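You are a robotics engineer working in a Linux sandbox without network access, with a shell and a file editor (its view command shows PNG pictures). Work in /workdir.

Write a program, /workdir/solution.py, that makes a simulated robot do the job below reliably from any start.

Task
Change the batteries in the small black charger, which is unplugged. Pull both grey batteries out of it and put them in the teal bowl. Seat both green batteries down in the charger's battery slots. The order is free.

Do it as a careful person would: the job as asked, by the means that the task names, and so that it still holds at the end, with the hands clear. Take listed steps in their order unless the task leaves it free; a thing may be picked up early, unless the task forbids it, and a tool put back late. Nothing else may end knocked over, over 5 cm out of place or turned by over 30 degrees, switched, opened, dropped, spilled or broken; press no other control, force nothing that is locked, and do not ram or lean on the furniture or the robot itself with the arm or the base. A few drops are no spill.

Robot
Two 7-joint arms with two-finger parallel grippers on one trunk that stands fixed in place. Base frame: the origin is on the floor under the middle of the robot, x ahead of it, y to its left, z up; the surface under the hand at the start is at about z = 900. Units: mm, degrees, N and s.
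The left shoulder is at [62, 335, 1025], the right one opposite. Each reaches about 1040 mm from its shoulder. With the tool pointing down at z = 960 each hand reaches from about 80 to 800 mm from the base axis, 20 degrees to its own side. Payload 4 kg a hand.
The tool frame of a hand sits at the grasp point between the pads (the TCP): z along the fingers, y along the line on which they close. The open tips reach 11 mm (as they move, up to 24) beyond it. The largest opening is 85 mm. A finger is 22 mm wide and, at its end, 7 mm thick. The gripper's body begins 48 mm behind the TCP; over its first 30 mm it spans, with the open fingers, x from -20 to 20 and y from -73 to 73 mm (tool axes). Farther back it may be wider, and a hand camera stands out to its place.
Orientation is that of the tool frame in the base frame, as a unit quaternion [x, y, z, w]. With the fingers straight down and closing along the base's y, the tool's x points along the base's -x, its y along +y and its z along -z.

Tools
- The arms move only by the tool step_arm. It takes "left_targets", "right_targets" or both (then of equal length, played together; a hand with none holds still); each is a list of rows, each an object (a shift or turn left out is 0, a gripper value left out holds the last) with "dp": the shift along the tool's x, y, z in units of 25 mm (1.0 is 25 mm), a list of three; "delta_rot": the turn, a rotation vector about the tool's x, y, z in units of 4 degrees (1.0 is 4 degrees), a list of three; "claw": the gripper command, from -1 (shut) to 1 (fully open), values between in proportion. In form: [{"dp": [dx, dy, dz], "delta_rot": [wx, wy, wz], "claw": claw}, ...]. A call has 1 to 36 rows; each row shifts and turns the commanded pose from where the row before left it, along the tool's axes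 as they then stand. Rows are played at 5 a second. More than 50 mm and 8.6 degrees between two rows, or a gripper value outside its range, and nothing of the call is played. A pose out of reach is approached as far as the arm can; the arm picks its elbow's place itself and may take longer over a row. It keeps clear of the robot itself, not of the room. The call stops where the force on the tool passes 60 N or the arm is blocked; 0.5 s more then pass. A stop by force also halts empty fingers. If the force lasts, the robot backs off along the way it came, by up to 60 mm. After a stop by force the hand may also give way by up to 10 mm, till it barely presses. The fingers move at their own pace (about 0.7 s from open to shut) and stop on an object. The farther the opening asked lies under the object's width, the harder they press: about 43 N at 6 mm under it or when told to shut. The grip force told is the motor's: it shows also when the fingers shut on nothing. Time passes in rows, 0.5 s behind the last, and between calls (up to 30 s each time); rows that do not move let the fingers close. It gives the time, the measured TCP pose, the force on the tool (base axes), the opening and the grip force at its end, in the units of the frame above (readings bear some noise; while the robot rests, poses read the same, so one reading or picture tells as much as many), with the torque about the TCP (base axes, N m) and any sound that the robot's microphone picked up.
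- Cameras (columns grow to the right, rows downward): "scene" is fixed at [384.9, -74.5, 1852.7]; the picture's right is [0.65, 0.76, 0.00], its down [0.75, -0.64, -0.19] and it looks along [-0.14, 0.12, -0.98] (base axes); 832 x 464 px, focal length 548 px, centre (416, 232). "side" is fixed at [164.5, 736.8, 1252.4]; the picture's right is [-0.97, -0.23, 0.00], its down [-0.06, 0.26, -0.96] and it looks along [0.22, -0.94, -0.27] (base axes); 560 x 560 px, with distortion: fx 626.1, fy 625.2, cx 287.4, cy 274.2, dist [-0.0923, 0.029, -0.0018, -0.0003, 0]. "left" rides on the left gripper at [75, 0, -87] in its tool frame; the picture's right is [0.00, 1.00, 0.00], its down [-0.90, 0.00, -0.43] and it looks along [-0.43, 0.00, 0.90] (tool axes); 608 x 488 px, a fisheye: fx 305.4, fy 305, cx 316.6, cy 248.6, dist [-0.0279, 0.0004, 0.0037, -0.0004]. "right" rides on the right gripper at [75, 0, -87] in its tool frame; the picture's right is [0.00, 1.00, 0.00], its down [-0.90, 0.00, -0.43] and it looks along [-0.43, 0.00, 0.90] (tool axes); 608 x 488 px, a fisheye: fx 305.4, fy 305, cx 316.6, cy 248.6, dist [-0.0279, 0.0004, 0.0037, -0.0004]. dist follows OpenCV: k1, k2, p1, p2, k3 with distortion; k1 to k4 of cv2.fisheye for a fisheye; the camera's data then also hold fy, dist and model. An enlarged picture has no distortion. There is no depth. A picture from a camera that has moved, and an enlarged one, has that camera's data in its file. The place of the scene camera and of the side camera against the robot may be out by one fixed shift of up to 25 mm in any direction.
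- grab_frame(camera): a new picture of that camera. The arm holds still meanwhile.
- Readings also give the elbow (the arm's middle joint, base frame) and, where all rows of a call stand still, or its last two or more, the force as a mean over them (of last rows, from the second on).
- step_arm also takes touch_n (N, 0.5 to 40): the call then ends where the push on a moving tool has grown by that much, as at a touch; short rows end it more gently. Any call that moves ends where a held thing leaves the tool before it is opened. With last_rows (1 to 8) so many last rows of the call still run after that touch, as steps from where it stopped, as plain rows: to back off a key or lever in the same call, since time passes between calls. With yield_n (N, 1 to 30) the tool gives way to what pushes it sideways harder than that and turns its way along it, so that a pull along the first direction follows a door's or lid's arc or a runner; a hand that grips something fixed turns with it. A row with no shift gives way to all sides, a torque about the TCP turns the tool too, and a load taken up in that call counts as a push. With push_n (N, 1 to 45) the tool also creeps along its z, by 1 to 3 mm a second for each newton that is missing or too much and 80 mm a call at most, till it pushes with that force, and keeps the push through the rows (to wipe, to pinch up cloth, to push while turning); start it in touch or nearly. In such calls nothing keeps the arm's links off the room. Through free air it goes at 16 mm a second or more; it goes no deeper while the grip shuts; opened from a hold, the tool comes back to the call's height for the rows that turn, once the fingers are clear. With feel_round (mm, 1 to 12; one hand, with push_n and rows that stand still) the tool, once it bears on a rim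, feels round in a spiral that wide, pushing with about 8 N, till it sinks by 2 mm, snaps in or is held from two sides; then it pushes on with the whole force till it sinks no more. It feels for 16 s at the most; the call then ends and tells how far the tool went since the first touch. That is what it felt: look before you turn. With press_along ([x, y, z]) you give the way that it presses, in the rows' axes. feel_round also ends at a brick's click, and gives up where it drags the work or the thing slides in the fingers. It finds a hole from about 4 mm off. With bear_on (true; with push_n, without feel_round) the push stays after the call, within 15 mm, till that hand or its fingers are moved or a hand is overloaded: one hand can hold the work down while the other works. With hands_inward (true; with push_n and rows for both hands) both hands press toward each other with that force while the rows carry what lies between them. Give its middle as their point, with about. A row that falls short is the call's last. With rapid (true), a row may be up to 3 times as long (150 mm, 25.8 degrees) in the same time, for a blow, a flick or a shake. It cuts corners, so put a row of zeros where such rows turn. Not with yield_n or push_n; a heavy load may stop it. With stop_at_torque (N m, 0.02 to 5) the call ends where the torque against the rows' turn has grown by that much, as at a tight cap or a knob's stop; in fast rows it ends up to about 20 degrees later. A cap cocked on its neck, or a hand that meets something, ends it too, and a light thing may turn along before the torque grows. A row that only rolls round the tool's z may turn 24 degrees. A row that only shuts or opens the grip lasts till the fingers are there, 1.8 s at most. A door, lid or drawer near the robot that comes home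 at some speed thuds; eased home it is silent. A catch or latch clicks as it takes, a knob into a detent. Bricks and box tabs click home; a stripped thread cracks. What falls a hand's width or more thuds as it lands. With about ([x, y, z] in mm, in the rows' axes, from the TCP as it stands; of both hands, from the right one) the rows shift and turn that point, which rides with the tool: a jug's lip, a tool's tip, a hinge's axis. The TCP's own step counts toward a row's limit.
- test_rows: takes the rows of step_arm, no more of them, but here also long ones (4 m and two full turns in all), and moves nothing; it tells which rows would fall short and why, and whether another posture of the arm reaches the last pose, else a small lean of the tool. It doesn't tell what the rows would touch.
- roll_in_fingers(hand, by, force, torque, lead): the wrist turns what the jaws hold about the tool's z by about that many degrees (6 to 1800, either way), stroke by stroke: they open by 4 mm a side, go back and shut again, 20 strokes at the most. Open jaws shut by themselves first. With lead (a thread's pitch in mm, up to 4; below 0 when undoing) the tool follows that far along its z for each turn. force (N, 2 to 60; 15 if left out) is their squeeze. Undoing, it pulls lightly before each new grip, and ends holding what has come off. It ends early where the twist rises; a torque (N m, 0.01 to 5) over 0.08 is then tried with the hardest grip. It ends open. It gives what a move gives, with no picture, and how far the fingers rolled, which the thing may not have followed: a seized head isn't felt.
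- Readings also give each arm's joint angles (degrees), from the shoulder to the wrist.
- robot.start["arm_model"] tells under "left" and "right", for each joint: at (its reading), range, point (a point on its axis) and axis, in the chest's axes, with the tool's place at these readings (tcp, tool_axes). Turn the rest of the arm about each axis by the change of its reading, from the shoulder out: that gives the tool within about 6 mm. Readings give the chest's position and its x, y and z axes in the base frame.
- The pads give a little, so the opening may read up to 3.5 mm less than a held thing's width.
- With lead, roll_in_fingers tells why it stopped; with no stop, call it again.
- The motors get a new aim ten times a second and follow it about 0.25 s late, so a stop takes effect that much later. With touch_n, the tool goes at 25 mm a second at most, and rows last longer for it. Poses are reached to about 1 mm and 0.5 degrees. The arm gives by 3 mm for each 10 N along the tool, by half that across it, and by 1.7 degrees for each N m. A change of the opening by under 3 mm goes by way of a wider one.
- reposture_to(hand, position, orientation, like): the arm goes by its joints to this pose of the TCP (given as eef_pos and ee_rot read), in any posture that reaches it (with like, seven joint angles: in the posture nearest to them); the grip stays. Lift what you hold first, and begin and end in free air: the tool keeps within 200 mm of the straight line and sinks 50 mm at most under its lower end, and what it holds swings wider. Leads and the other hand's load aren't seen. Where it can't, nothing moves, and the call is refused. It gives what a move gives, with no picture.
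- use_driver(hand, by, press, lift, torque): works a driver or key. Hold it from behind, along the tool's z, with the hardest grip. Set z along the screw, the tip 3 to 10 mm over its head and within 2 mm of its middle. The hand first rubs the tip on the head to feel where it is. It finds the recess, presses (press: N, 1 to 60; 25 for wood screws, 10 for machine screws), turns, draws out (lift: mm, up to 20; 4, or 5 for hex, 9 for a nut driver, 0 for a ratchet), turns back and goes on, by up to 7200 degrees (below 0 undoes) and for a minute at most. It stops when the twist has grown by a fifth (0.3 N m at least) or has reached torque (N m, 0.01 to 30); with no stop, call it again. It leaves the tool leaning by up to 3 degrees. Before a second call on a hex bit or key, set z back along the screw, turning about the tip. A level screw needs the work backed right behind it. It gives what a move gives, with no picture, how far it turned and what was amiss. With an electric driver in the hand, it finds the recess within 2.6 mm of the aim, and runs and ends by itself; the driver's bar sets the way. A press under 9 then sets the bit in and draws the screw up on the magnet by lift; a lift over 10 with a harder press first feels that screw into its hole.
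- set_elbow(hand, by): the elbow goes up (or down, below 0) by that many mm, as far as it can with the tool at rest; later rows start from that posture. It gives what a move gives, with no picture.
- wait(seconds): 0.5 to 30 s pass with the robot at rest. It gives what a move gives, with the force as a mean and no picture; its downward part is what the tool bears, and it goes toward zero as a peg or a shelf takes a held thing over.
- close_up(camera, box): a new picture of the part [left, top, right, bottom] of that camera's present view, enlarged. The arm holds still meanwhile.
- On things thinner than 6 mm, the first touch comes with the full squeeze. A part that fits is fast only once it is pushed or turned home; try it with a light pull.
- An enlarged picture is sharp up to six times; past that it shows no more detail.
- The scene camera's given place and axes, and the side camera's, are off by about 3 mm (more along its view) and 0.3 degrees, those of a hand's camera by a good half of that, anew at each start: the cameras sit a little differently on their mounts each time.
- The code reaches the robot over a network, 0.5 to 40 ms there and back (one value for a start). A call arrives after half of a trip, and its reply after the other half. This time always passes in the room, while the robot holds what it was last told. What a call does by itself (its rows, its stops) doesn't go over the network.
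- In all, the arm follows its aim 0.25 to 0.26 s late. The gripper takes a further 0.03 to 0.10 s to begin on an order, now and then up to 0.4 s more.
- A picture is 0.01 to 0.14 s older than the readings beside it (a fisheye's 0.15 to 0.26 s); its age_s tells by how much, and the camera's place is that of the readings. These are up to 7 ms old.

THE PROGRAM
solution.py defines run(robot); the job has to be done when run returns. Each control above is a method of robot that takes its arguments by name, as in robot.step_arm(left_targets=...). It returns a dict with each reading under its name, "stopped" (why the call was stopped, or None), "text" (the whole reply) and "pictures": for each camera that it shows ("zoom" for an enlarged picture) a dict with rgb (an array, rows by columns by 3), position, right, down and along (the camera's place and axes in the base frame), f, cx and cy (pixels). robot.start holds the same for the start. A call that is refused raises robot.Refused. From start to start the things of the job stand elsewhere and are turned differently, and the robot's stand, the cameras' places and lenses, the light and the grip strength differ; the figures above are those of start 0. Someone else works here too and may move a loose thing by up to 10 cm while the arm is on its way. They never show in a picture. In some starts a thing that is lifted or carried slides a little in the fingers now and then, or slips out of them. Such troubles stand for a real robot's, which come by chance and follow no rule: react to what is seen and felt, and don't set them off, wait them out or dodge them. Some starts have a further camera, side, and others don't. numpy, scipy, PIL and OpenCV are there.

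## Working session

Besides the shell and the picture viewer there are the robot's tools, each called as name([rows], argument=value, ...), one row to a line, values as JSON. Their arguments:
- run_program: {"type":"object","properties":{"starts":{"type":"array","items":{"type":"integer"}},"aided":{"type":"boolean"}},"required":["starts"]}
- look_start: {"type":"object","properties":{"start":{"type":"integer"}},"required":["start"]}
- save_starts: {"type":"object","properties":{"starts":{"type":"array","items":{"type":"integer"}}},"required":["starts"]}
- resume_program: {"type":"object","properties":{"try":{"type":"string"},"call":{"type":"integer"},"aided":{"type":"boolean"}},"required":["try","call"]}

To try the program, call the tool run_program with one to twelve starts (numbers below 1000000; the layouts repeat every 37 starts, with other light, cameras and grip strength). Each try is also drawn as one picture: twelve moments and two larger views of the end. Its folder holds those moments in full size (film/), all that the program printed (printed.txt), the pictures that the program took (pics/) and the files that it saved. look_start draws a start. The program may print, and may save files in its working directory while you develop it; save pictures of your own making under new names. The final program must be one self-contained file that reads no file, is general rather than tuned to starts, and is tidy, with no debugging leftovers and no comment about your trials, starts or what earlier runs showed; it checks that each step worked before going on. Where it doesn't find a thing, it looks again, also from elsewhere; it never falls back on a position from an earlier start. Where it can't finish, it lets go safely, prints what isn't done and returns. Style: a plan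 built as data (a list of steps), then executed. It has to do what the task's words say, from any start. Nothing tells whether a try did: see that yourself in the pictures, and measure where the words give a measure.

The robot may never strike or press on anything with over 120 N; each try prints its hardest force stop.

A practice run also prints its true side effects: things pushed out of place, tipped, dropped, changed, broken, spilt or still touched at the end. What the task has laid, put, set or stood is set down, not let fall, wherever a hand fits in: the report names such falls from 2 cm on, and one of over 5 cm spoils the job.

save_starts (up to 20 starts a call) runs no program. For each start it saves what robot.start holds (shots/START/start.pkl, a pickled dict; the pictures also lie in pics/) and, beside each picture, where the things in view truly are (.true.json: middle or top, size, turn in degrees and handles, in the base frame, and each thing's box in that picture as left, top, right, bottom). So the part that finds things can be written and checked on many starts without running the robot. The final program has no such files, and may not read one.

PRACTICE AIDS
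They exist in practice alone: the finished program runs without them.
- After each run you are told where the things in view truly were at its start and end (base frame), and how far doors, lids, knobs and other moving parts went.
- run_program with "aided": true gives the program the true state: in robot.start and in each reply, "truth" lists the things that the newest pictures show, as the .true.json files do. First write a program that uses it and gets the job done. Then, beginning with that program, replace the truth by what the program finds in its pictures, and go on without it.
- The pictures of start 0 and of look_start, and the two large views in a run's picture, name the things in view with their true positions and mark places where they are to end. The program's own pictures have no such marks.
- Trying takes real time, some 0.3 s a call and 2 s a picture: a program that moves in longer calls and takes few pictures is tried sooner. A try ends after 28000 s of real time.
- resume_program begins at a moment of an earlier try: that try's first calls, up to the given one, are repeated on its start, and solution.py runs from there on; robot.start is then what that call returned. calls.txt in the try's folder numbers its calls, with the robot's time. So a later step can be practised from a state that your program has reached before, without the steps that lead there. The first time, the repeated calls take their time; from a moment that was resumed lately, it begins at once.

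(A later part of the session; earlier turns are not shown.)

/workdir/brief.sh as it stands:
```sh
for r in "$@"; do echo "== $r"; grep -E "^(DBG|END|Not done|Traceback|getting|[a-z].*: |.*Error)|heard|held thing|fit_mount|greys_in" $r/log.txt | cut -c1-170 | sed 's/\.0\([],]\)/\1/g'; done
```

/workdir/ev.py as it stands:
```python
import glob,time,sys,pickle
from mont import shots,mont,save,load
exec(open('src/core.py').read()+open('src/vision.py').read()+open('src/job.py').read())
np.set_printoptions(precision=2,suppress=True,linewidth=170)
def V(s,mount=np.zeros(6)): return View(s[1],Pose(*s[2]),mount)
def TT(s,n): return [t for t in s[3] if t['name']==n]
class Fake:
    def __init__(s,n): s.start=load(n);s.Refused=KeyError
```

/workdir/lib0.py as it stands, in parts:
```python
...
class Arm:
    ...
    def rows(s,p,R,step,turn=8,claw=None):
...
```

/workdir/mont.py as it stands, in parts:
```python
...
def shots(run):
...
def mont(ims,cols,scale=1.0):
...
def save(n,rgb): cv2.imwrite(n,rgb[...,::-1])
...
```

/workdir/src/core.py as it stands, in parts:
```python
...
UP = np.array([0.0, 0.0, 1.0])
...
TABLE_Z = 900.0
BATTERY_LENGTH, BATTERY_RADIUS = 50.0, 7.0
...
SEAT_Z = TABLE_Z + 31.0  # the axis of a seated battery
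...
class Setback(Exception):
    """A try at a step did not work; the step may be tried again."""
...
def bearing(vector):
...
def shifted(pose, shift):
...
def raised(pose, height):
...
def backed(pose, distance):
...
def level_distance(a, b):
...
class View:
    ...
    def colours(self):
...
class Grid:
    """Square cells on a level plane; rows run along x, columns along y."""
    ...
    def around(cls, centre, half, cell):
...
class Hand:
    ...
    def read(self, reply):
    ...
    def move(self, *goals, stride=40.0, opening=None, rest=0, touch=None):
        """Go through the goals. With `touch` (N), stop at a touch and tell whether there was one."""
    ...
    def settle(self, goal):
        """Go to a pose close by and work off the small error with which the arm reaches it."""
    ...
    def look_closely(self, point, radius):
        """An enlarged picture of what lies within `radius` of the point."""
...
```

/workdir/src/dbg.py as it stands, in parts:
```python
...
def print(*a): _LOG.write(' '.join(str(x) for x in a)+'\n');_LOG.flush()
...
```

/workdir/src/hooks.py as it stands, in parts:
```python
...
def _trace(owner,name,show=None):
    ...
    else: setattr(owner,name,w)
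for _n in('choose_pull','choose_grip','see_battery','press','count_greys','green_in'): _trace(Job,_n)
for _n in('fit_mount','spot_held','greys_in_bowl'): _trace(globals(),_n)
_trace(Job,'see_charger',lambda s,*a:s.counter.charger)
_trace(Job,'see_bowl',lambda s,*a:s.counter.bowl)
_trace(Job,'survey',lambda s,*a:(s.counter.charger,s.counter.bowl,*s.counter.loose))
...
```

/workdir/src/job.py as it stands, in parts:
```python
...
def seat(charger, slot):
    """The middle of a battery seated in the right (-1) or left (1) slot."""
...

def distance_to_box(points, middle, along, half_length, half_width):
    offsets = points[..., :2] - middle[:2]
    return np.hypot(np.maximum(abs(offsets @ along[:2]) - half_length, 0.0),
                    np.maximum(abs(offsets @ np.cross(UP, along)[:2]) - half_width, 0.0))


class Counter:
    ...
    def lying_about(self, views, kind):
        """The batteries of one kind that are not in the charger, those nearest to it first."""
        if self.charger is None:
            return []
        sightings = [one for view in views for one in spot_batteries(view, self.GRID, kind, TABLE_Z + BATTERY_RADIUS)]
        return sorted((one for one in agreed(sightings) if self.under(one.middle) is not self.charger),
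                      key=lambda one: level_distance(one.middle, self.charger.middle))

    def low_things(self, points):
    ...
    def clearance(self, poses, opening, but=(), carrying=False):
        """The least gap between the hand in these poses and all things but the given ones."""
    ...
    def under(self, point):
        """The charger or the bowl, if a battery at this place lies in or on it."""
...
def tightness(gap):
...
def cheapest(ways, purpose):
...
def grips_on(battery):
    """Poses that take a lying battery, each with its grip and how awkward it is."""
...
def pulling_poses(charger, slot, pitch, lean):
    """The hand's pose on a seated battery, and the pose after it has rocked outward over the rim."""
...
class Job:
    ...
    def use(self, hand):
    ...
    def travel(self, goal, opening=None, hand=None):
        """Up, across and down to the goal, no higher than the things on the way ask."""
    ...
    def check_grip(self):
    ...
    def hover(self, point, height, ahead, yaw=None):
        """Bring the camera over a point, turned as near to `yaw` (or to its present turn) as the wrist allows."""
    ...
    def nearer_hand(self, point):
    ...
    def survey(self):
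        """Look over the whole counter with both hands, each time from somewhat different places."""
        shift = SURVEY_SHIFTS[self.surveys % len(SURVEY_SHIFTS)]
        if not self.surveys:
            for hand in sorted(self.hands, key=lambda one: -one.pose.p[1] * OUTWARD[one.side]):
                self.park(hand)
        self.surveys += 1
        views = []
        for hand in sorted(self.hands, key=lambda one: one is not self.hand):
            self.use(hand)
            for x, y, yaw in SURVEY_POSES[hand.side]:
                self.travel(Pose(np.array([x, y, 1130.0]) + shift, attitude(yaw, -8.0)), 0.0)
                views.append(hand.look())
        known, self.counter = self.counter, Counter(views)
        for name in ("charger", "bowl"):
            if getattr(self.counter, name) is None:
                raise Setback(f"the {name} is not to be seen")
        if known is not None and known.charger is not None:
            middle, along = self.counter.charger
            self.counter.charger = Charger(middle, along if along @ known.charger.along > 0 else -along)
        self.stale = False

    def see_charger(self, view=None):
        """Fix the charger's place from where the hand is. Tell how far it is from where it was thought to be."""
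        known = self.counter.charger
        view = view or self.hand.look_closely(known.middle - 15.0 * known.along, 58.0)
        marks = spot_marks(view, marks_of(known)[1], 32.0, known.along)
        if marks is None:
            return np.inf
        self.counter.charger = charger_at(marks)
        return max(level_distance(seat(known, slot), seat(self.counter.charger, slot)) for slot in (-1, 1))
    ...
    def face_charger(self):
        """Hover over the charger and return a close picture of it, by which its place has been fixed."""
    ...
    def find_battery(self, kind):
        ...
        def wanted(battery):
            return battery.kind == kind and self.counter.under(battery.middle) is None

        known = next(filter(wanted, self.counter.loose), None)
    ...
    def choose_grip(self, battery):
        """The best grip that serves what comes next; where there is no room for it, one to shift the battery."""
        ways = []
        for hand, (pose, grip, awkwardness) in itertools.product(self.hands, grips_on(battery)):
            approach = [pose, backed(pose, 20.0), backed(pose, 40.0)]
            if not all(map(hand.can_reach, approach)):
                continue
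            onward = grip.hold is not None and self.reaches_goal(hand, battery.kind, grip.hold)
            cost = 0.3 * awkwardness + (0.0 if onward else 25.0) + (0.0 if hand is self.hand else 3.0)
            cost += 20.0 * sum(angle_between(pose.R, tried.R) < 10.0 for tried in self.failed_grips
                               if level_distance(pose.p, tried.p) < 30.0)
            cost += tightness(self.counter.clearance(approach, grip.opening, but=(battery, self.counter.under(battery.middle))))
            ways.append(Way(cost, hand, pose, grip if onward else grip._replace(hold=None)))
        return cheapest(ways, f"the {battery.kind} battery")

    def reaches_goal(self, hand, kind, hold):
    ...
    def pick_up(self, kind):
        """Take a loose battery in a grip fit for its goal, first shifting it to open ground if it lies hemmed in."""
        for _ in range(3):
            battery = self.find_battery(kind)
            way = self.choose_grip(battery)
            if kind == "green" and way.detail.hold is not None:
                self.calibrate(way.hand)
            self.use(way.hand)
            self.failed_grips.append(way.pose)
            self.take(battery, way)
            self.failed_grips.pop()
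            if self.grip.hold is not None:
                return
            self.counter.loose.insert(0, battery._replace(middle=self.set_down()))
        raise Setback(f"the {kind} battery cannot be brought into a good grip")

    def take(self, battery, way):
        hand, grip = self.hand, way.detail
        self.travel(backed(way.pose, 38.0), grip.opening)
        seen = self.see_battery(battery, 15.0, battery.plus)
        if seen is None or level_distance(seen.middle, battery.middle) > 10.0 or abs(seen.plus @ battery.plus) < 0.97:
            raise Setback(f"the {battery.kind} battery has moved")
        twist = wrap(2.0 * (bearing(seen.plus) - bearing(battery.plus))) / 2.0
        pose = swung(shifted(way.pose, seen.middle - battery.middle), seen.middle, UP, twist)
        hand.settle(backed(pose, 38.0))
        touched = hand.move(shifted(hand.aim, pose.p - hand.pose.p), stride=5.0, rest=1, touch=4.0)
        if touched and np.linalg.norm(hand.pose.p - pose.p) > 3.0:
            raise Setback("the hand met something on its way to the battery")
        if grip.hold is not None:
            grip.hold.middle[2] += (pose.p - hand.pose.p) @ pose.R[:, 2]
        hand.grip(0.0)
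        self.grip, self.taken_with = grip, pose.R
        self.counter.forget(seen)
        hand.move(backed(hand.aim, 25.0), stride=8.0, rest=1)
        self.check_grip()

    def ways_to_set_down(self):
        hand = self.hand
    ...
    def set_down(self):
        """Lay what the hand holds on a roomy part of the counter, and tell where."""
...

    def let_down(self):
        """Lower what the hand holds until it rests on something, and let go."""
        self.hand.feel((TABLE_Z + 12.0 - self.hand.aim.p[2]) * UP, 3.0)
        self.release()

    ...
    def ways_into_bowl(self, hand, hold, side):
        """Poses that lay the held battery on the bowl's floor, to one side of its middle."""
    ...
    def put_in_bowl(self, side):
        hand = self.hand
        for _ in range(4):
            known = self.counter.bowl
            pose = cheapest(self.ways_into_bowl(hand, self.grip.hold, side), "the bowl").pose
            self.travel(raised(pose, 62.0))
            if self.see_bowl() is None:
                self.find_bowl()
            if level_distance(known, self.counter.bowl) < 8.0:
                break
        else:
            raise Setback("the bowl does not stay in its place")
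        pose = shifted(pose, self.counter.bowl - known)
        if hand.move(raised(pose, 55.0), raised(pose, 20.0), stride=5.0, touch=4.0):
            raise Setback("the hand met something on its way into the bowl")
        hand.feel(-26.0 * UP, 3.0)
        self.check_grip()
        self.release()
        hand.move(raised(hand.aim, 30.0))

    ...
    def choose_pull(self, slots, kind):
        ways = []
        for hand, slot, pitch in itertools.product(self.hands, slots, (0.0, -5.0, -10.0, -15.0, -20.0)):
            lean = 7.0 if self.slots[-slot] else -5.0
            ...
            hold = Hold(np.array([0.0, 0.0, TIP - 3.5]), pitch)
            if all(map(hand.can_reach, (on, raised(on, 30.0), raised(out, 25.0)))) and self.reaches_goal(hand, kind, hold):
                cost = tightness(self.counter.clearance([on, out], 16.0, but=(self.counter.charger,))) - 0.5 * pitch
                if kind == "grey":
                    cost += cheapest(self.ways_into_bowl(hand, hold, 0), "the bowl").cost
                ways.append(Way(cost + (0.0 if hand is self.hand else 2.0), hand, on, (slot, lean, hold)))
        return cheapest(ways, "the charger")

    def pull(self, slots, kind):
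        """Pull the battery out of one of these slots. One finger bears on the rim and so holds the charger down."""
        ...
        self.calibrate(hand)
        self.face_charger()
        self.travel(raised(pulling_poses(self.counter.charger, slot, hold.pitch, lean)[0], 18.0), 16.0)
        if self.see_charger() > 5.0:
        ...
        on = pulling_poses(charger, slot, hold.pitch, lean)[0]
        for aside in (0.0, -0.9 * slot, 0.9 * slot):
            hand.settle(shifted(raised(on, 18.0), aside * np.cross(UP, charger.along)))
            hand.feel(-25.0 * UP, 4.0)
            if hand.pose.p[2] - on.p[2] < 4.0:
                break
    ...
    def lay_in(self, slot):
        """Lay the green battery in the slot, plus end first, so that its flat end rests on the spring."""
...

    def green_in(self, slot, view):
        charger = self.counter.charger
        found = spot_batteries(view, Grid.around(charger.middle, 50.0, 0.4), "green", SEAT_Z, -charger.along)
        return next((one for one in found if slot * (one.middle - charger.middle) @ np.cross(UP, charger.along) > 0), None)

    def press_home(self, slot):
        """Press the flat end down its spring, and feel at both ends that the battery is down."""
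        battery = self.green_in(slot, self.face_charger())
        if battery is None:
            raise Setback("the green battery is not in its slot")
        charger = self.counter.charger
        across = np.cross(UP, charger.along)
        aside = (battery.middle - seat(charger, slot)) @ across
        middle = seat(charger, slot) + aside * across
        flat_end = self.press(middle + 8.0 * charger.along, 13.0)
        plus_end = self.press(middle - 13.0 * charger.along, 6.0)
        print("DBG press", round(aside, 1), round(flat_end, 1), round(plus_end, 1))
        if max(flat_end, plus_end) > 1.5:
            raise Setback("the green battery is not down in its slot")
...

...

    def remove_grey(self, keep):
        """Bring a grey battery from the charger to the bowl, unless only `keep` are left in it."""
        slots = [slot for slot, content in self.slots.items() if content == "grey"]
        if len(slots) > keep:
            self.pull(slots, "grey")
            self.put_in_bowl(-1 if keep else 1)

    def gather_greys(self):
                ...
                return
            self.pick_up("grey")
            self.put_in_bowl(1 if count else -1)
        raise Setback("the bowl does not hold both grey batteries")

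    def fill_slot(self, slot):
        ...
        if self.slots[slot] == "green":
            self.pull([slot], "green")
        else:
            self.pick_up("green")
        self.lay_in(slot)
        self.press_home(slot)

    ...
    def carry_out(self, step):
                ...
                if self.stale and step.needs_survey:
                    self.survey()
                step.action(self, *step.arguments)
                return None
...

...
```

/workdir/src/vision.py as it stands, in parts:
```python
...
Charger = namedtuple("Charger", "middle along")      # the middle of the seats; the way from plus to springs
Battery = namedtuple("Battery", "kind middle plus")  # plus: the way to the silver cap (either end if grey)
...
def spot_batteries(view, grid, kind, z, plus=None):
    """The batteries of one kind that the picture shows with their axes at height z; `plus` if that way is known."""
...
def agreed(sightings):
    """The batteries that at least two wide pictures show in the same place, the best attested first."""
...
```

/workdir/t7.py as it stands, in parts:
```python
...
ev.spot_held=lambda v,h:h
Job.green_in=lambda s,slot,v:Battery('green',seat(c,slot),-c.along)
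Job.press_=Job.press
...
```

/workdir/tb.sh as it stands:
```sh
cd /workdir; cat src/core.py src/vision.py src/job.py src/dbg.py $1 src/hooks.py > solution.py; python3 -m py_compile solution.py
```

```bash
cd /workdir; python3 - <<'EOF'
p='src/job.py';s=open(p).read()
def rep(a,b):
    global s
    assert s.count(a)==1,(s.count(a),a)
    s=s.replace(a,b)
rep('''        """The batteries of one kind that are not in the charger, those nearest to it first."""
        if self.charger is None:
            return []
        sightings = [one for view in views for one in spot_batteries(view, self.GRID, kind, TABLE_Z + BATTERY_RADIUS)]
        return sorted((one for one in agreed(sightings) if self.under(one.middle) is not self.charger),
                      key=lambda one: level_distance(one.middle, self.charger.middle))
''','''        """The batteries of one kind that are not in the charger."""
        sightings = [one for view in views for one in spot_batteries(view, self.GRID, kind, TABLE_Z + BATTERY_RADIUS)]
        return [one for one in agreed(sightings) if self.under(one.middle) is not self.charger]
''')
rep('''def distance_to_box(''','''def aside_of(charger, slot, battery):
    """How far a battery lies to the left of a slot's middle line."""
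    return (battery.middle - seat(charger, slot)) @ np.cross(UP, charger.along)


def slot_of(charger, battery):
    """The slot in which a battery lies, or None if it lies askew."""
    if abs(battery.plus @ charger.along) < 0.98 or abs((battery.middle - charger.middle) @ charger.along) > 12.0:
        return None
    return next((slot for slot in (-1, 1) if abs(aside_of(charger, slot, battery)) < 8.0), None)


def distance_to_box(''')

rep('''            self.counter.charger = Charger(middle, along if along @ known.charger.along > 0 else -along)
        self.stale = False
''','''            self.counter.charger = Charger(middle, along if along @ known.charger.along > 0 else -along)
            if level_distance(middle, known.charger.middle) < 20.0:
                self.counter.charger = known.charger

    def take_stock(self):
        """Find all things anew. After a setback, that includes what may have fallen onto the charger."""
        self.survey()
        if any(hand.calibrated for hand in self.hands):
            self.clear_charger()
        self.stale = False
''')
rep('''                    self.survey()
                step.action''','''                    self.take_stock()
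                step.action''')

rep('''            return battery.kind == kind and self.counter.under(battery.middle) is None
''','''            return battery.kind == kind and (kind == "green" or self.counter.under(battery.middle) is None)
''')
rep('''        ways = []
        for hand, (pose, grip, awkwardness) in itertools.product(self.hands, grips_on(battery)):
            approach = [pose, backed(pose, 20.0), backed(pose, 40.0)]
            if not all(map(hand.can_reach, approach)):
                continue
            onward = grip.hold is not None and self.reaches_goal(hand, battery.kind, grip.hold)
''','''        ways, base = [], self.counter.under(battery.middle)
        for hand, (pose, grip, awkwardness) in itertools.product(self.hands, grips_on(battery)):
            approach = [pose, backed(pose, 20.0), backed(pose, 40.0)]
            if not all(map(hand.can_reach, approach)):
                continue
            onward = base is None and grip.hold is not None and self.reaches_goal(hand, battery.kind, grip.hold)
''')
rep('''            cost += tightness(self.counter.clearance(approach, grip.opening, but=(battery, self.counter.under(battery.middle))))
''','''            cost += tightness(self.counter.clearance(approach, grip.opening, but=(battery, base)))
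''')
rep('''            self.use(way.hand)
            self.failed_grips.append(way.pose)
            self.take(battery, way)
            self.failed_grips.pop()
            if self.grip.hold is not None:
                return
            self.counter.loose.insert(0, battery._replace(middle=self.set_down()))
''','''            self.take(battery, way)
            if self.grip.hold is not None:
                return
            self.put_aside(battery)
''')
rep('''        hand, grip = self.hand, way.detail
        self.travel(backed(way.pose, 38.0), grip.opening)
''','''        hand, grip = way.hand, way.detail
        self.use(hand)
        self.failed_grips.append(way.pose)
        self.travel(backed(way.pose, 38.0), grip.opening)
''')
rep('''        if touched and np.linalg.norm(hand.pose.p - pose.p) > 3.0:
''','''        if touched and np.linalg.norm(hand.pose.p - pose.p) > (3.0 if self.counter.under(seen.middle) is None else 9.0):
''')
rep('''        hand.move(backed(hand.aim, 25.0), stride=8.0, rest=1)
        self.check_grip()
''','''        hand.move(backed(hand.aim, 25.0), stride=8.0, rest=1)
        self.check_grip()
        self.failed_grips.pop()
''')
rep('''    def let_down(self):''','''    def put_aside(self, battery):
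        self.counter.loose.insert(0, battery._replace(middle=self.set_down()))

    def let_down(self):''')

rep('''            if all(map(hand.can_reach, (on, raised(on, 30.0), raised(out, 25.0)))) and self.reaches_goal(hand, kind, hold):
                cost = tightness(self.counter.clearance([on, out], 16.0, but=(self.counter.charger,))) - 0.5 * pitch
                if kind == "grey":
                    cost += cheapest(self.ways_into_bowl(hand, hold, 0), "the bowl").cost
                ways.append(''','''            if all(map(hand.can_reach, (on, raised(on, 30.0), raised(out, 25.0)))):
                cost = tightness(self.counter.clearance([on, out], 16.0, but=(self.counter.charger,))) - 0.5 * pitch
                if kind == "grey":
                    cost += min((way.cost for way in self.ways_into_bowl(hand, hold, 0)), default=1000.0)
                ways.append(''')
rep('''        self.face_charger()
        self.travel(raised(pulling_poses(''','''        battery = self.battery_in(slot, kind, self.face_charger())
        aside = 0.0 if battery is None else aside_of(self.counter.charger, slot, battery)
        aside *= abs(aside) > 2.0
        self.travel(raised(pulling_poses(''')
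rep('''        for aside in (0.0, -0.9 * slot, 0.9 * slot):
            hand.settle(shifted(raised(on, 18.0), aside * np.cross(UP, charger.along)))
''','''        for offset in (aside, aside - 0.9 * slot, aside + 0.9 * slot):
            hand.settle(shifted(raised(on, 18.0), offset * np.cross(UP, charger.along)))
''')
rep('''    def green_in(self, slot, view):
        charger = self.counter.charger
        found = spot_batteries(view, Grid.around(charger.middle, 50.0, 0.4), "green", SEAT_Z, -charger.along)
        return next((one for one in found if slot * (one.middle - charger.middle) @ np.cross(UP, charger.along) > 0), None)
''','''    def on_charger(self, kind, view):
        charger = self.counter.charger
        found = spot_batteries(view, Grid.around(charger.middle, 70.0, 0.4), kind, SEAT_Z, -charger.along)
        return [one for one in found if self.counter.under(one.middle) is charger]

    def battery_in(self, slot, kind, view):
        return next((one for one in self.on_charger(kind, view) if slot_of(self.counter.charger, one) == slot), None)

    def clear_charger(self):
        """Note what lies in the slots, and put aside any battery that lies askew on the charger."""
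        for _ in range(3):
            charger = self.counter.charger
            self.use(self.nearer_hand(charger.middle))
            self.hover(charger.middle, 170.0, 10.0, bearing(charger.along))
            view = self.hand.look_closely(charger.middle - 7.0 * charger.along, 70.0)
            self.see_charger(view)
            strays = []
            for battery in self.on_charger("green", view) + self.on_charger("grey", view):
                slot = slot_of(self.counter.charger, battery)
                if slot is None:
                    strays.append(battery)
                elif self.slots[slot] != "seated":
                    self.slots[slot] = battery.kind
            if not strays:
                return
            self.take(strays[0], self.choose_grip(strays[0]))
            self.put_aside(strays[0])
''')
rep('''        battery = self.green_in(slot, self.face_charger())
        if battery is None:
            raise Setback("the green battery is not in its slot")
        charger = self.counter.charger
        across = np.cross(UP, charger.along)
        aside = (battery.middle - seat(charger, slot)) @ across
        middle = seat(charger, slot) + aside * across
''','''        battery = self.battery_in(slot, "green", self.face_charger())
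        if battery is None:
            self.stale = True
            raise Setback("the green battery is not in its slot")
        charger = self.counter.charger
        middle = seat(charger, slot) + aside_of(charger, slot, battery) * np.cross(UP, charger.along)
''')
rep('''        print("DBG press", round(aside, 1), round(flat_end, 1), round(plus_end, 1))
''','')
rep('''    def remove_grey(self, keep):
        """Bring a grey battery from the charger to the bowl, unless only `keep` are left in it."""
        slots = [slot for slot, content in self.slots.items() if content == "grey"]
        if len(slots) > keep:
            self.pull(slots, "grey")
            self.put_in_bowl(-1 if keep else 1)
''','''    def grey_slots(self):
        return [slot for slot, content in self.slots.items() if content == "grey"]

    def fetch_grey(self, side):
        if self.grey_slots():
            self.pull(self.grey_slots(), "grey")
        else:
            self.pick_up("grey")
        self.put_in_bowl(side)

    def remove_grey(self, keep):
        """Bring a grey battery from the charger to the bowl, unless only `keep` are left in it."""
        if len(self.grey_slots()) > keep:
            self.fetch_grey(-1 if keep else 1)
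''')
rep('''            self.pick_up("grey")
            self.put_in_bowl(1 if count else -1)
''','''            self.fetch_grey(1 if count else -1)
''')
rep('''            self.pull([slot], "green")
        else:
            self.pick_up("green")
        self.lay_in(slot)
''','''            self.pull([slot], "green")
            self.put_aside(Battery("green", None, -self.counter.charger.along))
        self.pick_up("green")
        self.lay_in(slot)
''')
rep('''        for _ in range(4):
            view, offsets = self.face_charger(), {}
            across = np.cross(UP, self.counter.charger.along)
            for slot in self.slots:
                battery = self.green_in(slot, view)
                if battery is None:
                    if self.slots[slot] == "seated":
                        self.slots[slot] = "green"
                    raise Setback("a green battery is not in its slot")
                offsets[slot] = (battery.middle - seat(self.counter.charger, slot)) @ across
''','''        if any(content != "seated" for content in self.slots.values()):
            raise Setback("a green battery is not seated")
        for _ in range(4):
            view, offsets = self.face_charger(), {}
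            across = np.cross(UP, self.counter.charger.along)
            for slot in self.slots:
                battery = self.battery_in(slot, "green", view)
                if battery is None:
                    self.slots[slot], self.stale = "green", True
                    raise Setback("a green battery is not in its slot")
                offsets[slot] = aside_of(self.counter.charger, slot, battery)
''')
open(p,'w').write(s)
p='src/hooks.py';s=open(p).read()
rep("'count_greys','green_in')","'count_greys','battery_in','set_down')")
rep("_trace(Job,'see_bowl'","_trace(Job,'clear_charger',lambda s,*a:s.slots)\n_trace(Job,'see_bowl'")
open(p,'w').write(s)
EOF
sed -i 's/Job.green_in=lambda s,slot,v/Job.battery_in=lambda s,slot,kind,v/' t7.py; python3 t7.py runs/015_start61 | tail -5
cat > x2.py <<'EOF'

# fault injection: opens the fingers behind the program's back
class Faulty:
    def __init__(s,robot,spec):
        s.r=robot;s.start=robot.start;s.Refused=robot.Refused;s.spec=list(spec);s.job=None;s.count={}
        s.rng=np.random.default_rng(int(abs(sum(robot.start['left_eef_pos']))*10))
    def __getattr__(s,name): return getattr(s.r,name)
    def step_arm(s,**k):
        key=next(x for x in k if x.endswith('_targets'));rows=k[key]
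        names=[x.name for x in traceback.extract_stack()]
        if s.job.grip is not None and s.spec and 'recover' not in names:
            where,nth,share=s.spec[0]
            if where in names:
                s.count[where]=s.count.get(where,0)+1
                if s.count[where]>=nth:
                    s.spec.pop(0);s.count={}
                    cut=min(int(share*len(rows)),26)
                    print('FAULT drop in',where,nth,'row',cut,'of',len(rows))
                    d=s.r.step_arm(**{key:rows[:cut]+[{'claw':-.5}]+rows[cut:cut+1]+[{}]})
                    d=s.r.step_arm(**{key:[{'claw':-1.},{},{}]})
                    return {**d,'stopped':'the held thing left the tool'}
        return s.r.step_arm(**k)
_plain=run;_init=Job.__init__
def _init2(s,robot): _init(s,robot);robot.job=s
Job.__init__=_init2
SPECS=[[('pull',2,.6),('lay_in',1,1.)],[('pull',3,1.),('lay_in',2,1.)],[('put_in_bowl',1,.25),('lay_in',1,.7)],[('put_in_bowl',1,.5),('lay_in',1,.3)]]
def run(robot):
    pick=int(abs(robot.start['left_eef_pos'][0])*10)%len(SPECS)
    print('SPEC',SPECS[pick])
    _plain(Faulty(robot,SPECS[pick]))
EOF
sh tb.sh x2.py; sed -i 's/\^(DBG|/^(FAULT|SPEC|> clear|> set_down|DBG|/' brief.sh
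```

```text
   left 4 [ 512.84  -55.43 1017.  ] 4 [-0.  0.] 13.5
   box [206, 18, 425, 237]
take the hands away
   left 16 [ 270.  420. 1150.] 50 [-0.  0.] 0.0
90
```

run_program(starts=[90,93,94,96], aided=true)

```text
start 90: the program ran to its end; ended at 378 s after 227 calls; force stops 0; side effects: none; picture: runs/026_start90/film.png
truly, at the start (base frame, mm): spent battery middle [587.0, 18.0, 932.0], turned 90.0 degrees; teal baby bowl middle [460.0, -99.0, 921.0], turned 58.0 degrees; spent battery middle [586.0, 42.0, 932.0], turned 90.0 degrees; rechargeable battery middle [427.0, 333.0, 907.0], turned 90.0 degrees; battery charger bay top [587.0, 30.0, 921.0], turned -90.0 degrees; rechargeable battery middle [304.0, 14.0, 907.0], turned 90.0 degrees; empty drink can middle [400.0, -270.0, 957.0], turned 90.0 degrees; battery charger middle [580.0, 30.0, 916.0], turned -90.0 degrees; battery charger right contact spring middle [615.0, 17.0, 928.0], slid to 0.9 (shut 0.0, open 4.0); battery charger left contact spring middle [615.0, 43.0, 928.0], slid to 0.9 (shut 0.0, open 4.0); battery charger cord middle [674.0, 15.0, 922.0]; iron heat dial middle [640.0, 285.0, 979.0], turned to 0.0 degrees (shut 0.0, open 270.0); iron middle [640.0, 300.0, 976.0], turned -90.0 degrees; can crusher lever middle [588.0, -450.0, 1153.0], turned to 50.0 degrees (shut -8.0, open 50.0)
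truly, at the end (base frame, mm): spent battery middle [457.0, -115.0, 911.0], turned 85.0 degrees; teal baby bowl middle [460.0, -99.0, 921.0], turned 58.0 degrees; spent battery middle [458.0, -86.0, 911.0], turned 90.0 degrees; rechargeable battery middle [584.0, 42.0, 931.0], turned -90.0 degrees; battery charger bay top [584.0, 29.0, 921.0], turned -90.0 degrees; rechargeable battery middle [584.0, 17.0, 931.0], turned -90.0 degrees; empty drink can middle [400.0, -270.0, 957.0], turned 90.0 degrees; can crusher lever middle [588.0, -450.0, 1153.0], turned to 50.0 degrees (shut -8.0, open 50.0); face flannel middle [603.0, 499.0, 901.0]; iron heat dial middle [640.0, 285.0, 979.0], turned to 0.0 degrees (shut 0.0, open 270.0)
truly, parts that move: battery charger right contact spring slides from 0 (shut) to 4 (open) mm: 0.9 at the start, -0 to 1.4 on the way, 1.4 at the end; battery charger left contact spring slides from 0 (shut) to 4 (open) mm: 0.9 at the start, -0 to 1.4 on the way, 1.3 at the end; iron heat dial turns from 0 (shut) to 270 (open) degrees: 0 at the start, 0 to 0 on the way, 0 at the end; can crusher lever turns from -8 (shut) to 50 (open) degrees: 50 at the start, 50 to 50 on the way, 50 at the end; nappy unit top drawer slides from 0 (shut) to 400 (open) mm: 0 at the start, 0 to 0 on the way, 0 at the end; dog unit drawer slides from 0 (shut) to 400 (open) mm: 0 at the start, 0 to 0 on the way, 0 at the end

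start 93: the program ran to its end; ended at 1266 s after 740 calls; force stops 4, the hardest at 81 N; side effects: none; picture: runs/026_start93/film.png
truly, at the start (base frame, mm): spent battery middle [587.0, 18.0, 932.0], turned 90.0 degrees; teal baby bowl middle [566.0, -127.0, 921.0], turned 45.0 degrees; spent battery middle [587.0, 42.0, 932.0], turned 90.0 degrees; rechargeable battery middle [332.0, 271.0, 907.0], turned 90.0 degrees; battery charger bay top [587.0, 30.0, 921.0], turned -90.0 degrees; rechargeable battery middle [477.0, 182.0, 907.0], turned 90.0 degrees; empty drink can middle [400.0, -270.0, 957.0], turned 90.0 degrees; battery charger right contact spring middle [615.0, 17.0, 928.0], slid to 0.9 (shut 0.0, open 4.0); battery charger middle [580.0, 30.0, 916.0], turned -90.0 degrees; battery charger left contact spring middle [615.0, 43.0, 928.0], slid to 0.9 (shut 0.0, open 4.0); battery charger cord middle [674.0, 14.0, 922.0]; can crusher lever middle [588.0, -450.0, 1153.0], turned to 50.0 degrees (shut -8.0, open 50.0); battery charger plug middle [760.0, 30.0, 921.0], turned -90.0 degrees; iron heat dial middle [640.0, 285.0, 979.0], turned to 0.0 degrees (shut 0.0, open 270.0); dog unit drawer middle [491.0, -321.0, 756.0], slid to 0.0 (shut 0.0, open 400.0)
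truly, at the end (base frame, mm): spent battery middle [465.0, -6.0, 907.0], turned 90.0 degrees; teal baby bowl middle [566.0, -127.0, 921.0], turned 45.0 degrees; spent battery middle [563.0, -115.0, 911.0], turned 89.0 degrees; rechargeable battery middle [585.0, 19.0, 931.0], turned -89.0 degrees; battery charger bay top [585.0, 31.0, 921.0], turned -89.0 degrees; rechargeable battery middle [584.0, 42.0, 931.0], turned -89.0 degrees; empty drink can middle [400.0, -270.0, 957.0], turned 90.0 degrees; can crusher lever middle [588.0, -450.0, 1153.0], turned to 50.0 degrees (shut -8.0, open 50.0); face flannel middle [604.0, 499.0, 901.0]; iron heat dial middle [640.0, 285.0, 979.0], turned to 0.0 degrees (shut 0.0, open 270.0); iron middle [640.0, 300.0, 976.0], turned -90.0 degrees
truly, parts that move: battery charger right contact spring slides from 0 (shut) to 4 (open) mm: 0.9 at the start, -0 to 1.4 on the way, 1.4 at the end; battery charger left contact spring slides from 0 (shut) to 4 (open) mm: 0.9 at the start, -0 to 1.5 on the way, 1.5 at the end; can crusher lever turns from -8 (shut) to 50 (open) degrees: 50 at the start, 50 to 50 on the way, 50 at the end; iron heat dial turns from 0 (shut) to 270 (open) degrees: 0 at the start, 0 to 0 on the way, 0 at the end; dog unit drawer slides from 0 (shut) to 400 (open) mm: 0 at the start, 0 to 0 on the way, 0 at the end; nappy unit top drawer slides from 0 (shut) to 400 (open) mm: 0 at the start, 0 to 0 on the way, 0 at the end; nappy unit second drawer slides from 0 (shut) to 400 (open) mm: 0 at the start, 0 to 0 on the way, 0 at the end

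start 94: the program ran to its end; ended at 1462 s after 874 calls; force stops 0; side effects: charger was pushed out of place; picture: runs/026_start94/film.png
truly, at the start (base frame, mm): spent battery middle [637.0, 18.0, 932.0], turned 90.0 degrees; teal baby bowl middle [405.0, 75.0, 921.0], turned -3.0 degrees; spent battery middle [637.0, 42.0, 932.0], turned 90.0 degrees; rechargeable battery middle [368.0, 177.0, 907.0], turned 90.0 degrees; battery charger bay top [637.0, 30.0, 921.0], turned -90.0 degrees; rechargeable battery middle [540.0, 223.0, 907.0], turned 90.0 degrees; empty drink can middle [450.0, -270.0, 957.0], turned 90.0 degrees; battery charger middle [630.0, 30.0, 916.0], turned -90.0 degrees; battery charger right contact spring middle [665.0, 17.0, 928.0], slid to 0.9 (shut 0.0, open 4.0); battery charger left contact spring middle [665.0, 43.0, 928.0], slid to 0.9 (shut 0.0, open 4.0)
truly, at the end (base frame, mm): spent battery middle [405.0, 79.0, 911.0], turned 95.0 degrees; teal baby bowl middle [405.0, 75.0, 921.0], turned -3.0 degrees; spent battery middle [403.0, 95.0, 911.0], turned 94.0 degrees; rechargeable battery middle [671.0, -175.0, 907.0], turned -86.0 degrees; battery charger bay top [638.0, -77.0, 921.0], turned -86.0 degrees; rechargeable battery middle [637.0, -65.0, 931.0], turned -86.0 degrees; empty drink can middle [450.0, -270.0, 957.0], turned 90.0 degrees; can crusher lever middle [638.0, -450.0, 1153.0], turned to 50.0 degrees (shut -8.0, open 50.0)
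truly, parts that move: battery charger right contact spring slides from 0 (shut) to 4 (open) mm: 0.9 at the start, -0 to 1.7 on the way, -0 at the end; battery charger left contact spring slides from 0 (shut) to 4 (open) mm: 0.9 at the start, -0 to 1.4 on the way, 1.4 at the end; can crusher lever turns from -8 (shut) to 50 (open) degrees: 50 at the start, 50 to 50 on the way, 50 at the end; iron heat dial turns from 0 (shut) to 270 (open) degrees: 0 at the start, 0 to 0 on the way, 0 at the end; nappy unit top drawer slides from 0 (shut) to 400 (open) mm: 0 at the start, 0 to 0 on the way, 0 at the end; dog unit drawer slides from 0 (shut) to 400 (open) mm: 0 at the start, 0 to 0 on the way, 0 at the end; nappy unit second drawer slides from 0 (shut) to 400 (open) mm: 0 at the start, 0 to 0 on the way, 0 at the end

start 96: the program ran to its end; ended at 710 s after 372 calls; force stops 12, the hardest at 70 N; side effects: none; picture: runs/026_start96/film.png
truly, at the start (base frame, mm): spent battery middle [587.0, -32.0, 932.0], turned 90.0 degrees; teal baby bowl middle [430.0, -77.0, 921.0], turned 139.0 degrees; spent battery middle [587.0, -8.0, 932.0], turned 90.0 degrees; rechargeable battery middle [336.0, 274.0, 907.0], turned 90.0 degrees; battery charger bay top [587.0, -20.0, 921.0], turned -90.0 degrees; rechargeable battery middle [309.0, -140.0, 907.0], turned 90.0 degrees; empty drink can middle [400.0, -320.0, 957.0], turned 90.0 degrees; battery charger middle [580.0, -20.0, 916.0], turned -90.0 degrees; battery charger right contact spring middle [615.0, -33.0, 928.0], slid to 0.9 (shut 0.0, open 4.0); battery charger left contact spring middle [615.0, -7.0, 928.0], slid to 0.9 (shut 0.0, open 4.0); iron heat dial middle [640.0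, 235.0, 979.0], turned to 0.0 degrees (shut 0.0, open 270.0); battery charger cord middle [674.0, -36.0, 922.0]; iron middle [640.0, 250.0, 976.0], turned -90.0 degrees; can crusher lever middle [588.0, -500.0, 1153.0], turned to 50.0 degrees (shut -8.0, open 50.0)
truly, at the end (base frame, mm): spent battery middle [533.0, -79.0, 907.0], turned -99.0 degrees; teal baby bowl middle [430.0, -77.0, 921.0], turned 139.0 degrees; spent battery middle [428.0, -57.0, 911.0], turned 90.0 degrees; rechargeable battery middle [585.0, -6.0, 931.0], turned -90.0 degrees; battery charger bay top [585.0, -19.0, 921.0], turned -90.0 degrees; rechargeable battery middle [377.0, -102.0, 925.0], turned 166.0 degrees; empty drink can middle [400.0, -320.0, 957.0], turned 90.0 degrees; can crusher lever middle [588.0, -500.0, 1153.0], turned to 50.0 degrees (shut -8.0, open 50.0); hand brush middle [360.0, 810.0, 939.0], turned -90.0 degrees; face flannel middle [604.0, 449.0, 901.0]; iron heat dial middle [640.0, 235.0, 979.0], turned to 0.0 degrees (shut 0.0, open 270.0)
truly, parts that move: battery charger right contact spring slides from 0 (shut) to 4 (open) mm: 0.9 at the start, -0 to 1 on the way, -0 at the end; battery charger left contact spring slides from 0 (shut) to 4 (open) mm: 0.9 at the start, -0 to 1.4 on the way, 1.4 at the end; iron heat dial turns from 0 (shut) to 270 (open) degrees: 0 at the start, 0 to 0 on the way, 0 at the end; can crusher lever turns from -8 (shut) to 50 (open) degrees: 50 at the start, 50 to 50 on the way, 50 at the end; nappy unit top drawer slides from 0 (shut) to 400 (open) mm: 0 at the start, 0 to 0 on the way, 0 at the end; dog unit drawer slides from 0 (shut) to 400 (open) mm: 0 at the start, 0 to 0 on the way, 0 at the end; nappy unit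 second drawer slides from 0 (shut) to 400 (open) mm: 0 at the start, 0 to 0 on the way, 0 at the end
```

```bash
cd /workdir; sh brief.sh runs/026_* | grep -v "fit_mount" | cut -c1-150 | awk '{if($0==p){n++}else{if(n)print "   (x"n+1")";print;n=0};p=$0}' | head -150
```

```text
== runs/026_start90
SPEC [('pull', 3, 1.0), ('lay_in', 2, 1.0)]
FAULT drop in pull 3 row 6 of 6
pull the first grey battery out and put it in the bowl: the right hand did not arrive (the held thing left the tool)
> clear_charger {-1: 'grey', 1: 'grey'}
> greys_in_bowl 2.15
FAULT drop in lay_in 2 row 6 of 6
seat a green battery in the left slot: the left hand did not arrive (the held thing left the tool)
> clear_charger {-1: None, 1: 'green'}
> set_down [468, 88, 907]
> greys_in_bowl 2.09
END calls 227 shots 67 cpu 43 t 378.0
== runs/026_start93
SPEC [('pull', 2, 0.6), ('lay_in', 1, 1.0)]
FAULT drop in pull 2 row 5 of 9
pull the first grey battery out and put it in the bowl: the right hand did not arrive (the held thing left the tool)
> set_down [468, -8, 907]
> clear_charger {-1: 'grey', 1: 'grey'}
pull the first grey battery out and put it in the bowl: the slot is empty
> greys_in_bowl 1.07
see both grey batteries in the bowl: the grey battery is not where it was
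> greys_in_bowl 1.07
see both grey batteries in the bowl: the left hand did not arrive (stopped in row 20 (left hand): the force on the tool passed its limit at 81 N (the 
> greys_in_bowl 0.99
see both grey batteries in the bowl: the left hand did not arrive (stopped in row 20 (left hand): the force on the tool passed its limit at 72 N (the 
> greys_in_bowl 1.08
see both grey batteries in the bowl: the left hand did not arrive (stopped in row 20 (left hand): the force on the tool passed its limit at 77 N (the 
FAULT drop in lay_in 1 row 26 of 26
seat a green battery in the left slot: the left hand did not arrive (the held thing left the tool)
> set_down [468, 64, 907]
> clear_charger {-1: None, 1: None}
> greys_in_bowl 1.05
see both grey batteries still in the bowl: the grey battery is not where it was
> greys_in_bowl 1.08
see both grey batteries still in the bowl: the grey battery is not where it was
> greys_in_bowl 1.03
see both grey batteries still in the bowl: no loose grey battery is to be seen
  #288 t517.8 l n5 [591.4, 46.7, 964.3] yaw1.5 lean[-6.1 -0.1] F[-0.1, -0.2, 2] w0.1 J[28, 41, 6, 157] stopped in row 3 (left hand): the held thing le
see both grey batteries still in the bowl: the left hand did not arrive (stopped in row 3 (left hand): the held thing left the tool; the commanded pos
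pull the first grey battery out and put it in the bowl: the grey battery has moved
  #337 t598.6 l n5 [577, 42.2, 965.9] yaw-179.2 lean[0.1 0.2] F[0.4, 0.1, 0.9] w0.0 J[41, 43, 27, -18] stopped in row 3 (left hand): the held thing le
pull the first grey battery out and put it in the bowl: the left hand did not arrive (stopped in row 3 (left hand): the held thing left the tool; the 
  #363 t642.1 r n5 [582.2, 46.6, 966.1] yaw1.7 lean[ -6.1 -15.4] F[-0.3, -0.5, -0.5] w0.1 J[35, 45, -17, 127] stopped in row 3 (right hand): the held 
pull the first grey battery out and put it in the bowl: the right hand did not arrive (stopped in row 3 (right hand): the held thing left the tool; th
pull the first grey battery out and put it in the bowl: there is no battery between the fingers
pull the second grey battery out and put it in the bowl: the green battery has moved
   (x2)
> clear_charger {-1: 'seated', 1: 'seated'}
> greys_in_bowl 1.01
see both grey batteries in the bowl: the grey battery is not where it was
> greys_in_bowl 1.03
see both grey batteries in the bowl: no loose grey battery is to be seen
> clear_charger {-1: 'seated', 1: 'seated'}
> greys_in_bowl 1.05
see both grey batteries in the bowl: the grey battery is not where it was
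> greys_in_bowl 1.04
see both grey batteries in the bowl: the left hand did not arrive (stopped in row 21 (left hand): the force on the tool passed its limit at 61 N (the 
see both green batteries in the middle of their slots: a green battery is not in its slot
> clear_charger {-1: 'green', 1: 'seated'}
see both green batteries in the middle of their slots: a green battery is not seated
   (x3)
> greys_in_bowl 1.01
see both grey batteries still in the bowl: the grey battery has moved
> greys_in_bowl 1.03
see both grey batteries still in the bowl: the grey battery has moved
> greys_in_bowl 1.05
see both grey batteries still in the bowl: the grey battery is not where it was
> greys_in_bowl 1.02
see both grey batteries still in the bowl: the grey battery is not where it was
> greys_in_bowl 1.07
see both grey batteries in the bowl: no loose grey battery is to be seen
> clear_charger {-1: 'green', 1: 'seated'}
> greys_in_bowl 1.03
see both grey batteries in the bowl: the grey battery is not where it was
> greys_in_bowl 1.05
see both grey batteries in the bowl: no loose grey battery is to be seen
> clear_charger {-1: 'green', 1: 'seated'}
> greys_in_bowl 0.92
see both grey batteries in the bowl: the grey battery is not where it was
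seat a green battery in the right slot: the charger is not where it was
> clear_charger {-1: 'green', 1: 'seated'}
seat a green battery in the right slot: no hand reaches the charger
   (x3)
see both green batteries in the middle of their slots: a green battery is not seated
   (x4)
> greys_in_bowl 0.93
see both grey batteries still in the bowl: the grey battery has moved
> greys_in_bowl 0.90
see both grey batteries still in the bowl: the grey battery is not where it was
> greys_in_bowl 0.91
see both grey batteries still in the bowl: no loose grey battery is to be seen
> clear_charger {-1: 'green', 1: 'seated'}
> greys_in_bowl 1.03
see both grey batteries still in the bowl: the grey battery is not where it was
Not done: see both grey batteries in the bowl (the grey battery is not where it was).
Not done: seat a green battery in the right slot (no hand reaches the charger).
Not done: see both green batteries in the middle of their slots (a green battery is not seated).
Not done: see both grey batteries still in the bowl (the grey battery is not where it was).
END calls 740 shots 284 cpu 190 t 1265.7
== runs/026_start94
SPEC [('put_in_bowl', 1, 0.5), ('lay_in', 1, 0.3)]
FAULT drop in put_in_bowl 1 row 6 of 13
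pull the first grey battery out and put it in the bowl: the right hand did not arrive (the held thing left the tool)
> clear_charger {-1: None, 1: 'grey'}
> greys_in_bowl 1.04
see both grey batteries in the bowl: the grey battery is not where it was
> greys_in_bowl 1.03
see both grey batteries in the bowl: the grey battery is not where it was
> greys_in_bowl 1.04
see both grey batteries in the bowl: no loose grey battery is to be seen
> clear_charger {-1: None, 1: None}
> greys_in_bowl 1.10
see both grey batteries in the bowl: the grey battery has moved
> set_down [468, 256, 907]
FAULT drop in lay_in 1 row 8 of 27
seat a green battery in the left slot: the left hand did not arrive (the held thing left the tool)
> clear_charger {-1: None, 1: None}
> greys_in_bowl 1.08
see both grey batteries still in the bowl: the grey battery is not where it was
> greys_in_bowl 1.08
see both grey batteries still in the bowl: the grey battery is not where it was
> greys_in_bowl 1.04
see both grey batteries still in the bowl: the grey battery is not where it was
> greys_in_bowl 0.94
see both grey batteries still in the bowl: the grey battery is not where it was
> greys_in_bowl 1.09
see both grey batteries in the bowl: no loose grey battery is to be seen
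> clear_charger {-1: 'seated', 1: 'seated'}
> greys_in_bowl 1.08
see both grey batteries in the bowl: the grey battery is not where it was
> greys_in_bowl 1.10
see both grey batteries in the bowl: no loose grey battery is to be seen
  #358 t570.3 l n5 [640.9, 21, 967.1] yaw-0.7 lean[ 0.2 -0.3] F[0, 0.1, 1.3] w0.0 J[24, 55, -12, 149] stopped in row 3 (left hand): the held thing lef
see both grey batteries in the bowl: the left hand did not arrive (stopped in row 3 (left hand): the held thing left the tool; the commanded pose is n
seat a green battery in the left slot: the hand met something on its way to the battery
> clear_charger {-1: 'seated', 1: 'seated'}
> greys_in_bowl 1.09
see both grey batteries still in the bowl: the grey battery is not where it was
> greys_in_bowl 1.08
see both grey batteries still in the bowl: no loose grey battery is to be seen
  #449 t702.2 r n5 [625.7, 18.4, 963.8] yaw179.5 lean[ 6.1 -0.3] F[-0.1, -0.8, 1.2] w0.0 J[43, 56, 48, -14] stopped in row 3 (right hand): the held th
see both grey batteries still in the bowl: the right hand did not arrive (stopped in row 3 (right hand): the held thing left the tool; the commanded p
see both grey batteries still in the bowl: the grey battery has moved
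pull the first grey battery out and put it in the bowl: the hand met something on its way to the battery
pull the first grey battery out and put it in the bowl: there is no battery between the fingers
getting clear: there is no battery between the fingers
pull the first grey battery out and put it in the bowl: the green battery has moved
pull the first grey battery out and put it in the bowl: the hand met something on its way to the battery
pull the second grey battery out and put it in the bowl: there is no battery between the fingers
getting clear: there is no battery between the fingers
```

```bash
cd /workdir; grep -n -E "FAULT|> survey|> see_battery|> choose_grip|> clear|shot .* (see_battery|clear_charger)|limit at" runs/026_start93/log.txt | cut -c1-330 | sed 's/\.0\([],]\)/\1/g' | head -40
```

```text
21:> survey (([582.37, 30.07, 931],[1, 0.06, -0]),[566, -128, 904],(green,[475.69, 182.14, 907],[1, -0.01, -0]),(green,[331.08, 272.91, 907],[1, 0.01, -0]),(grey,[877.55, 574.65, 907],[-0.04, 1, 0]))
45:FAULT drop in pull 2 row 5 of 9
74:> survey (([587.67, 30.71, 931],[1, -0, 0]),[566, -126, 904],(green,[477.1, 183.24, 907],[1, 0.06, -0]),(green,[330.66, 273.24, 907],[1, 0.04, -0]),(grey,[467.03, -5.47, 907],[-1, 0.01, 0]),(grey,[878.66, 567.84, 907],[0.01, 1, 0]))
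76:  shot 23 take_stock clear_charger
78:> clear_charger {-1: 'grey', 1: 'grey'}
139:  shot 37 find_battery see_battery
140:> see_battery None
142:  shot 38 find_battery see_battery
143:> see_battery None
145:  shot 39 find_battery see_battery
146:> see_battery None
158:see both grey batteries in the bowl: the left hand did not arrive (stopped in row 20 (left hand): the force on the tool passed its limit at 81 N (the readings are from after the stop); the commanded pose is now the measured one)
169:see both grey batteries in the bowl: the left hand did not arrive (stopped in row 20 (left hand): the force on the tool passed its limit at 72 N (the readings are from after the stop); the commanded pose is now the measured one)
180:see both grey batteries in the bowl: the left hand did not arrive (stopped in row 20 (left hand): the force on the tool passed its limit at 77 N (the readings are from after the stop); the commanded pose is now the measured one)
182:  shot 46 find_battery see_battery
183:> see_battery (green,[476.5, 182.41, 907],[1, 0.01, -0])
184:> choose_grip Way(2.4,left,[465.6 182.3 927.4],y-180,(26.00,14.00,([7.92, 0, 21.76],8.00)))
186:  shot 47 take see_battery
187:> see_battery (green,[477.07, 182.12, 907],[1, 0, -0])
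192:FAULT drop in lay_in 1 row 26 of 26
213:> survey (([585.53, 31.51, 931],[1, 0.02, -0]),[564, -124, 904],(green,[331.98, 271.85, 907],[1, 0.01, -0]),(grey,[465.32, -4.69, 907],[-1, 0.07, 0]),(grey,[785.27, 565.7, 907],[-0.04, 1, 0]))
215:  shot 56 take_stock clear_charger
217:> choose_grip Way(25,right,[592.6  46.2 951.5],y174,(26.00,14.00,None))
219:  shot 57 take see_battery
220:> see_battery (green,[597.13, 44.53, 931],[-0.99, 0.15, 0])
231:  shot 58 take_stock clear_charger
233:> clear_charger {-1: None, 1: None}
235:  shot 59 find_battery see_battery
236:> see_battery (green,[474.46, 64.11, 907],[-0.99, 0.16, 0])
237:> choose_grip Way(0,right,[482.4  62.8 927.5],y-9,(26.00,14.00,([8, 0, 20.47],0.00)))
239:  shot 60 take see_battery
240:> see_battery (green,[474.58, 63.93, 907],[-0.99, 0.15, 0])
272:  shot 64 find_battery see_battery
273:> see_battery (green,[331.51, 271.11, 907],[1, -0, -0])
274:> choose_grip Way(0,left,[323.5 271.1 927.5],y180,(26.00,14.00,([8, 0, 20.47],0.00)))
276:  shot 65 take see_battery
277:> see_battery (green,[331.96, 271.2, 907],[1, -0, -0])
324:  shot 72 find_battery see_battery
325:> see_battery None
327:  shot 73 find_battery see_battery
```

```bash
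cd /workdir; cat > t24.py <<'EOF'
from ev import *
ims=[]
for a in sys.argv[1:]:
    r,idx=a.split(':');A=shots('runs/'+r)
    for i in map(int,idx.split(',')):
        s=A[i];v=V(s,s[4]);I=v.rgb.copy();J=I.copy();J[v.colours.grey>.5]=(255,0,0)
        print(r,i,s[0],I.shape,[(t['name'][:3],t['centre']) for t in s[3] if 'y' in t['name'][-1] and 'batt' in t['name']])
        ims+=[cv2.resize(x,(300,300),interpolation=cv2.INTER_AREA) for x in(I,J)]
save('v/a.png',mont(ims,4))
EOF
python3 t24.py 026_start93:37,38,39,72
```

```text
Traceback (most recent call last):
  File "/workdir/t24.py", line 7, in <module>
    print(r,i,s[0],I.shape,[(t['name'][:3],t['centre']) for t in s[3] if 'y' in t['name'][-1] and 'batt' in t['name']])
                                           ~^^^^^^^^^^
KeyError: 'centre'
```

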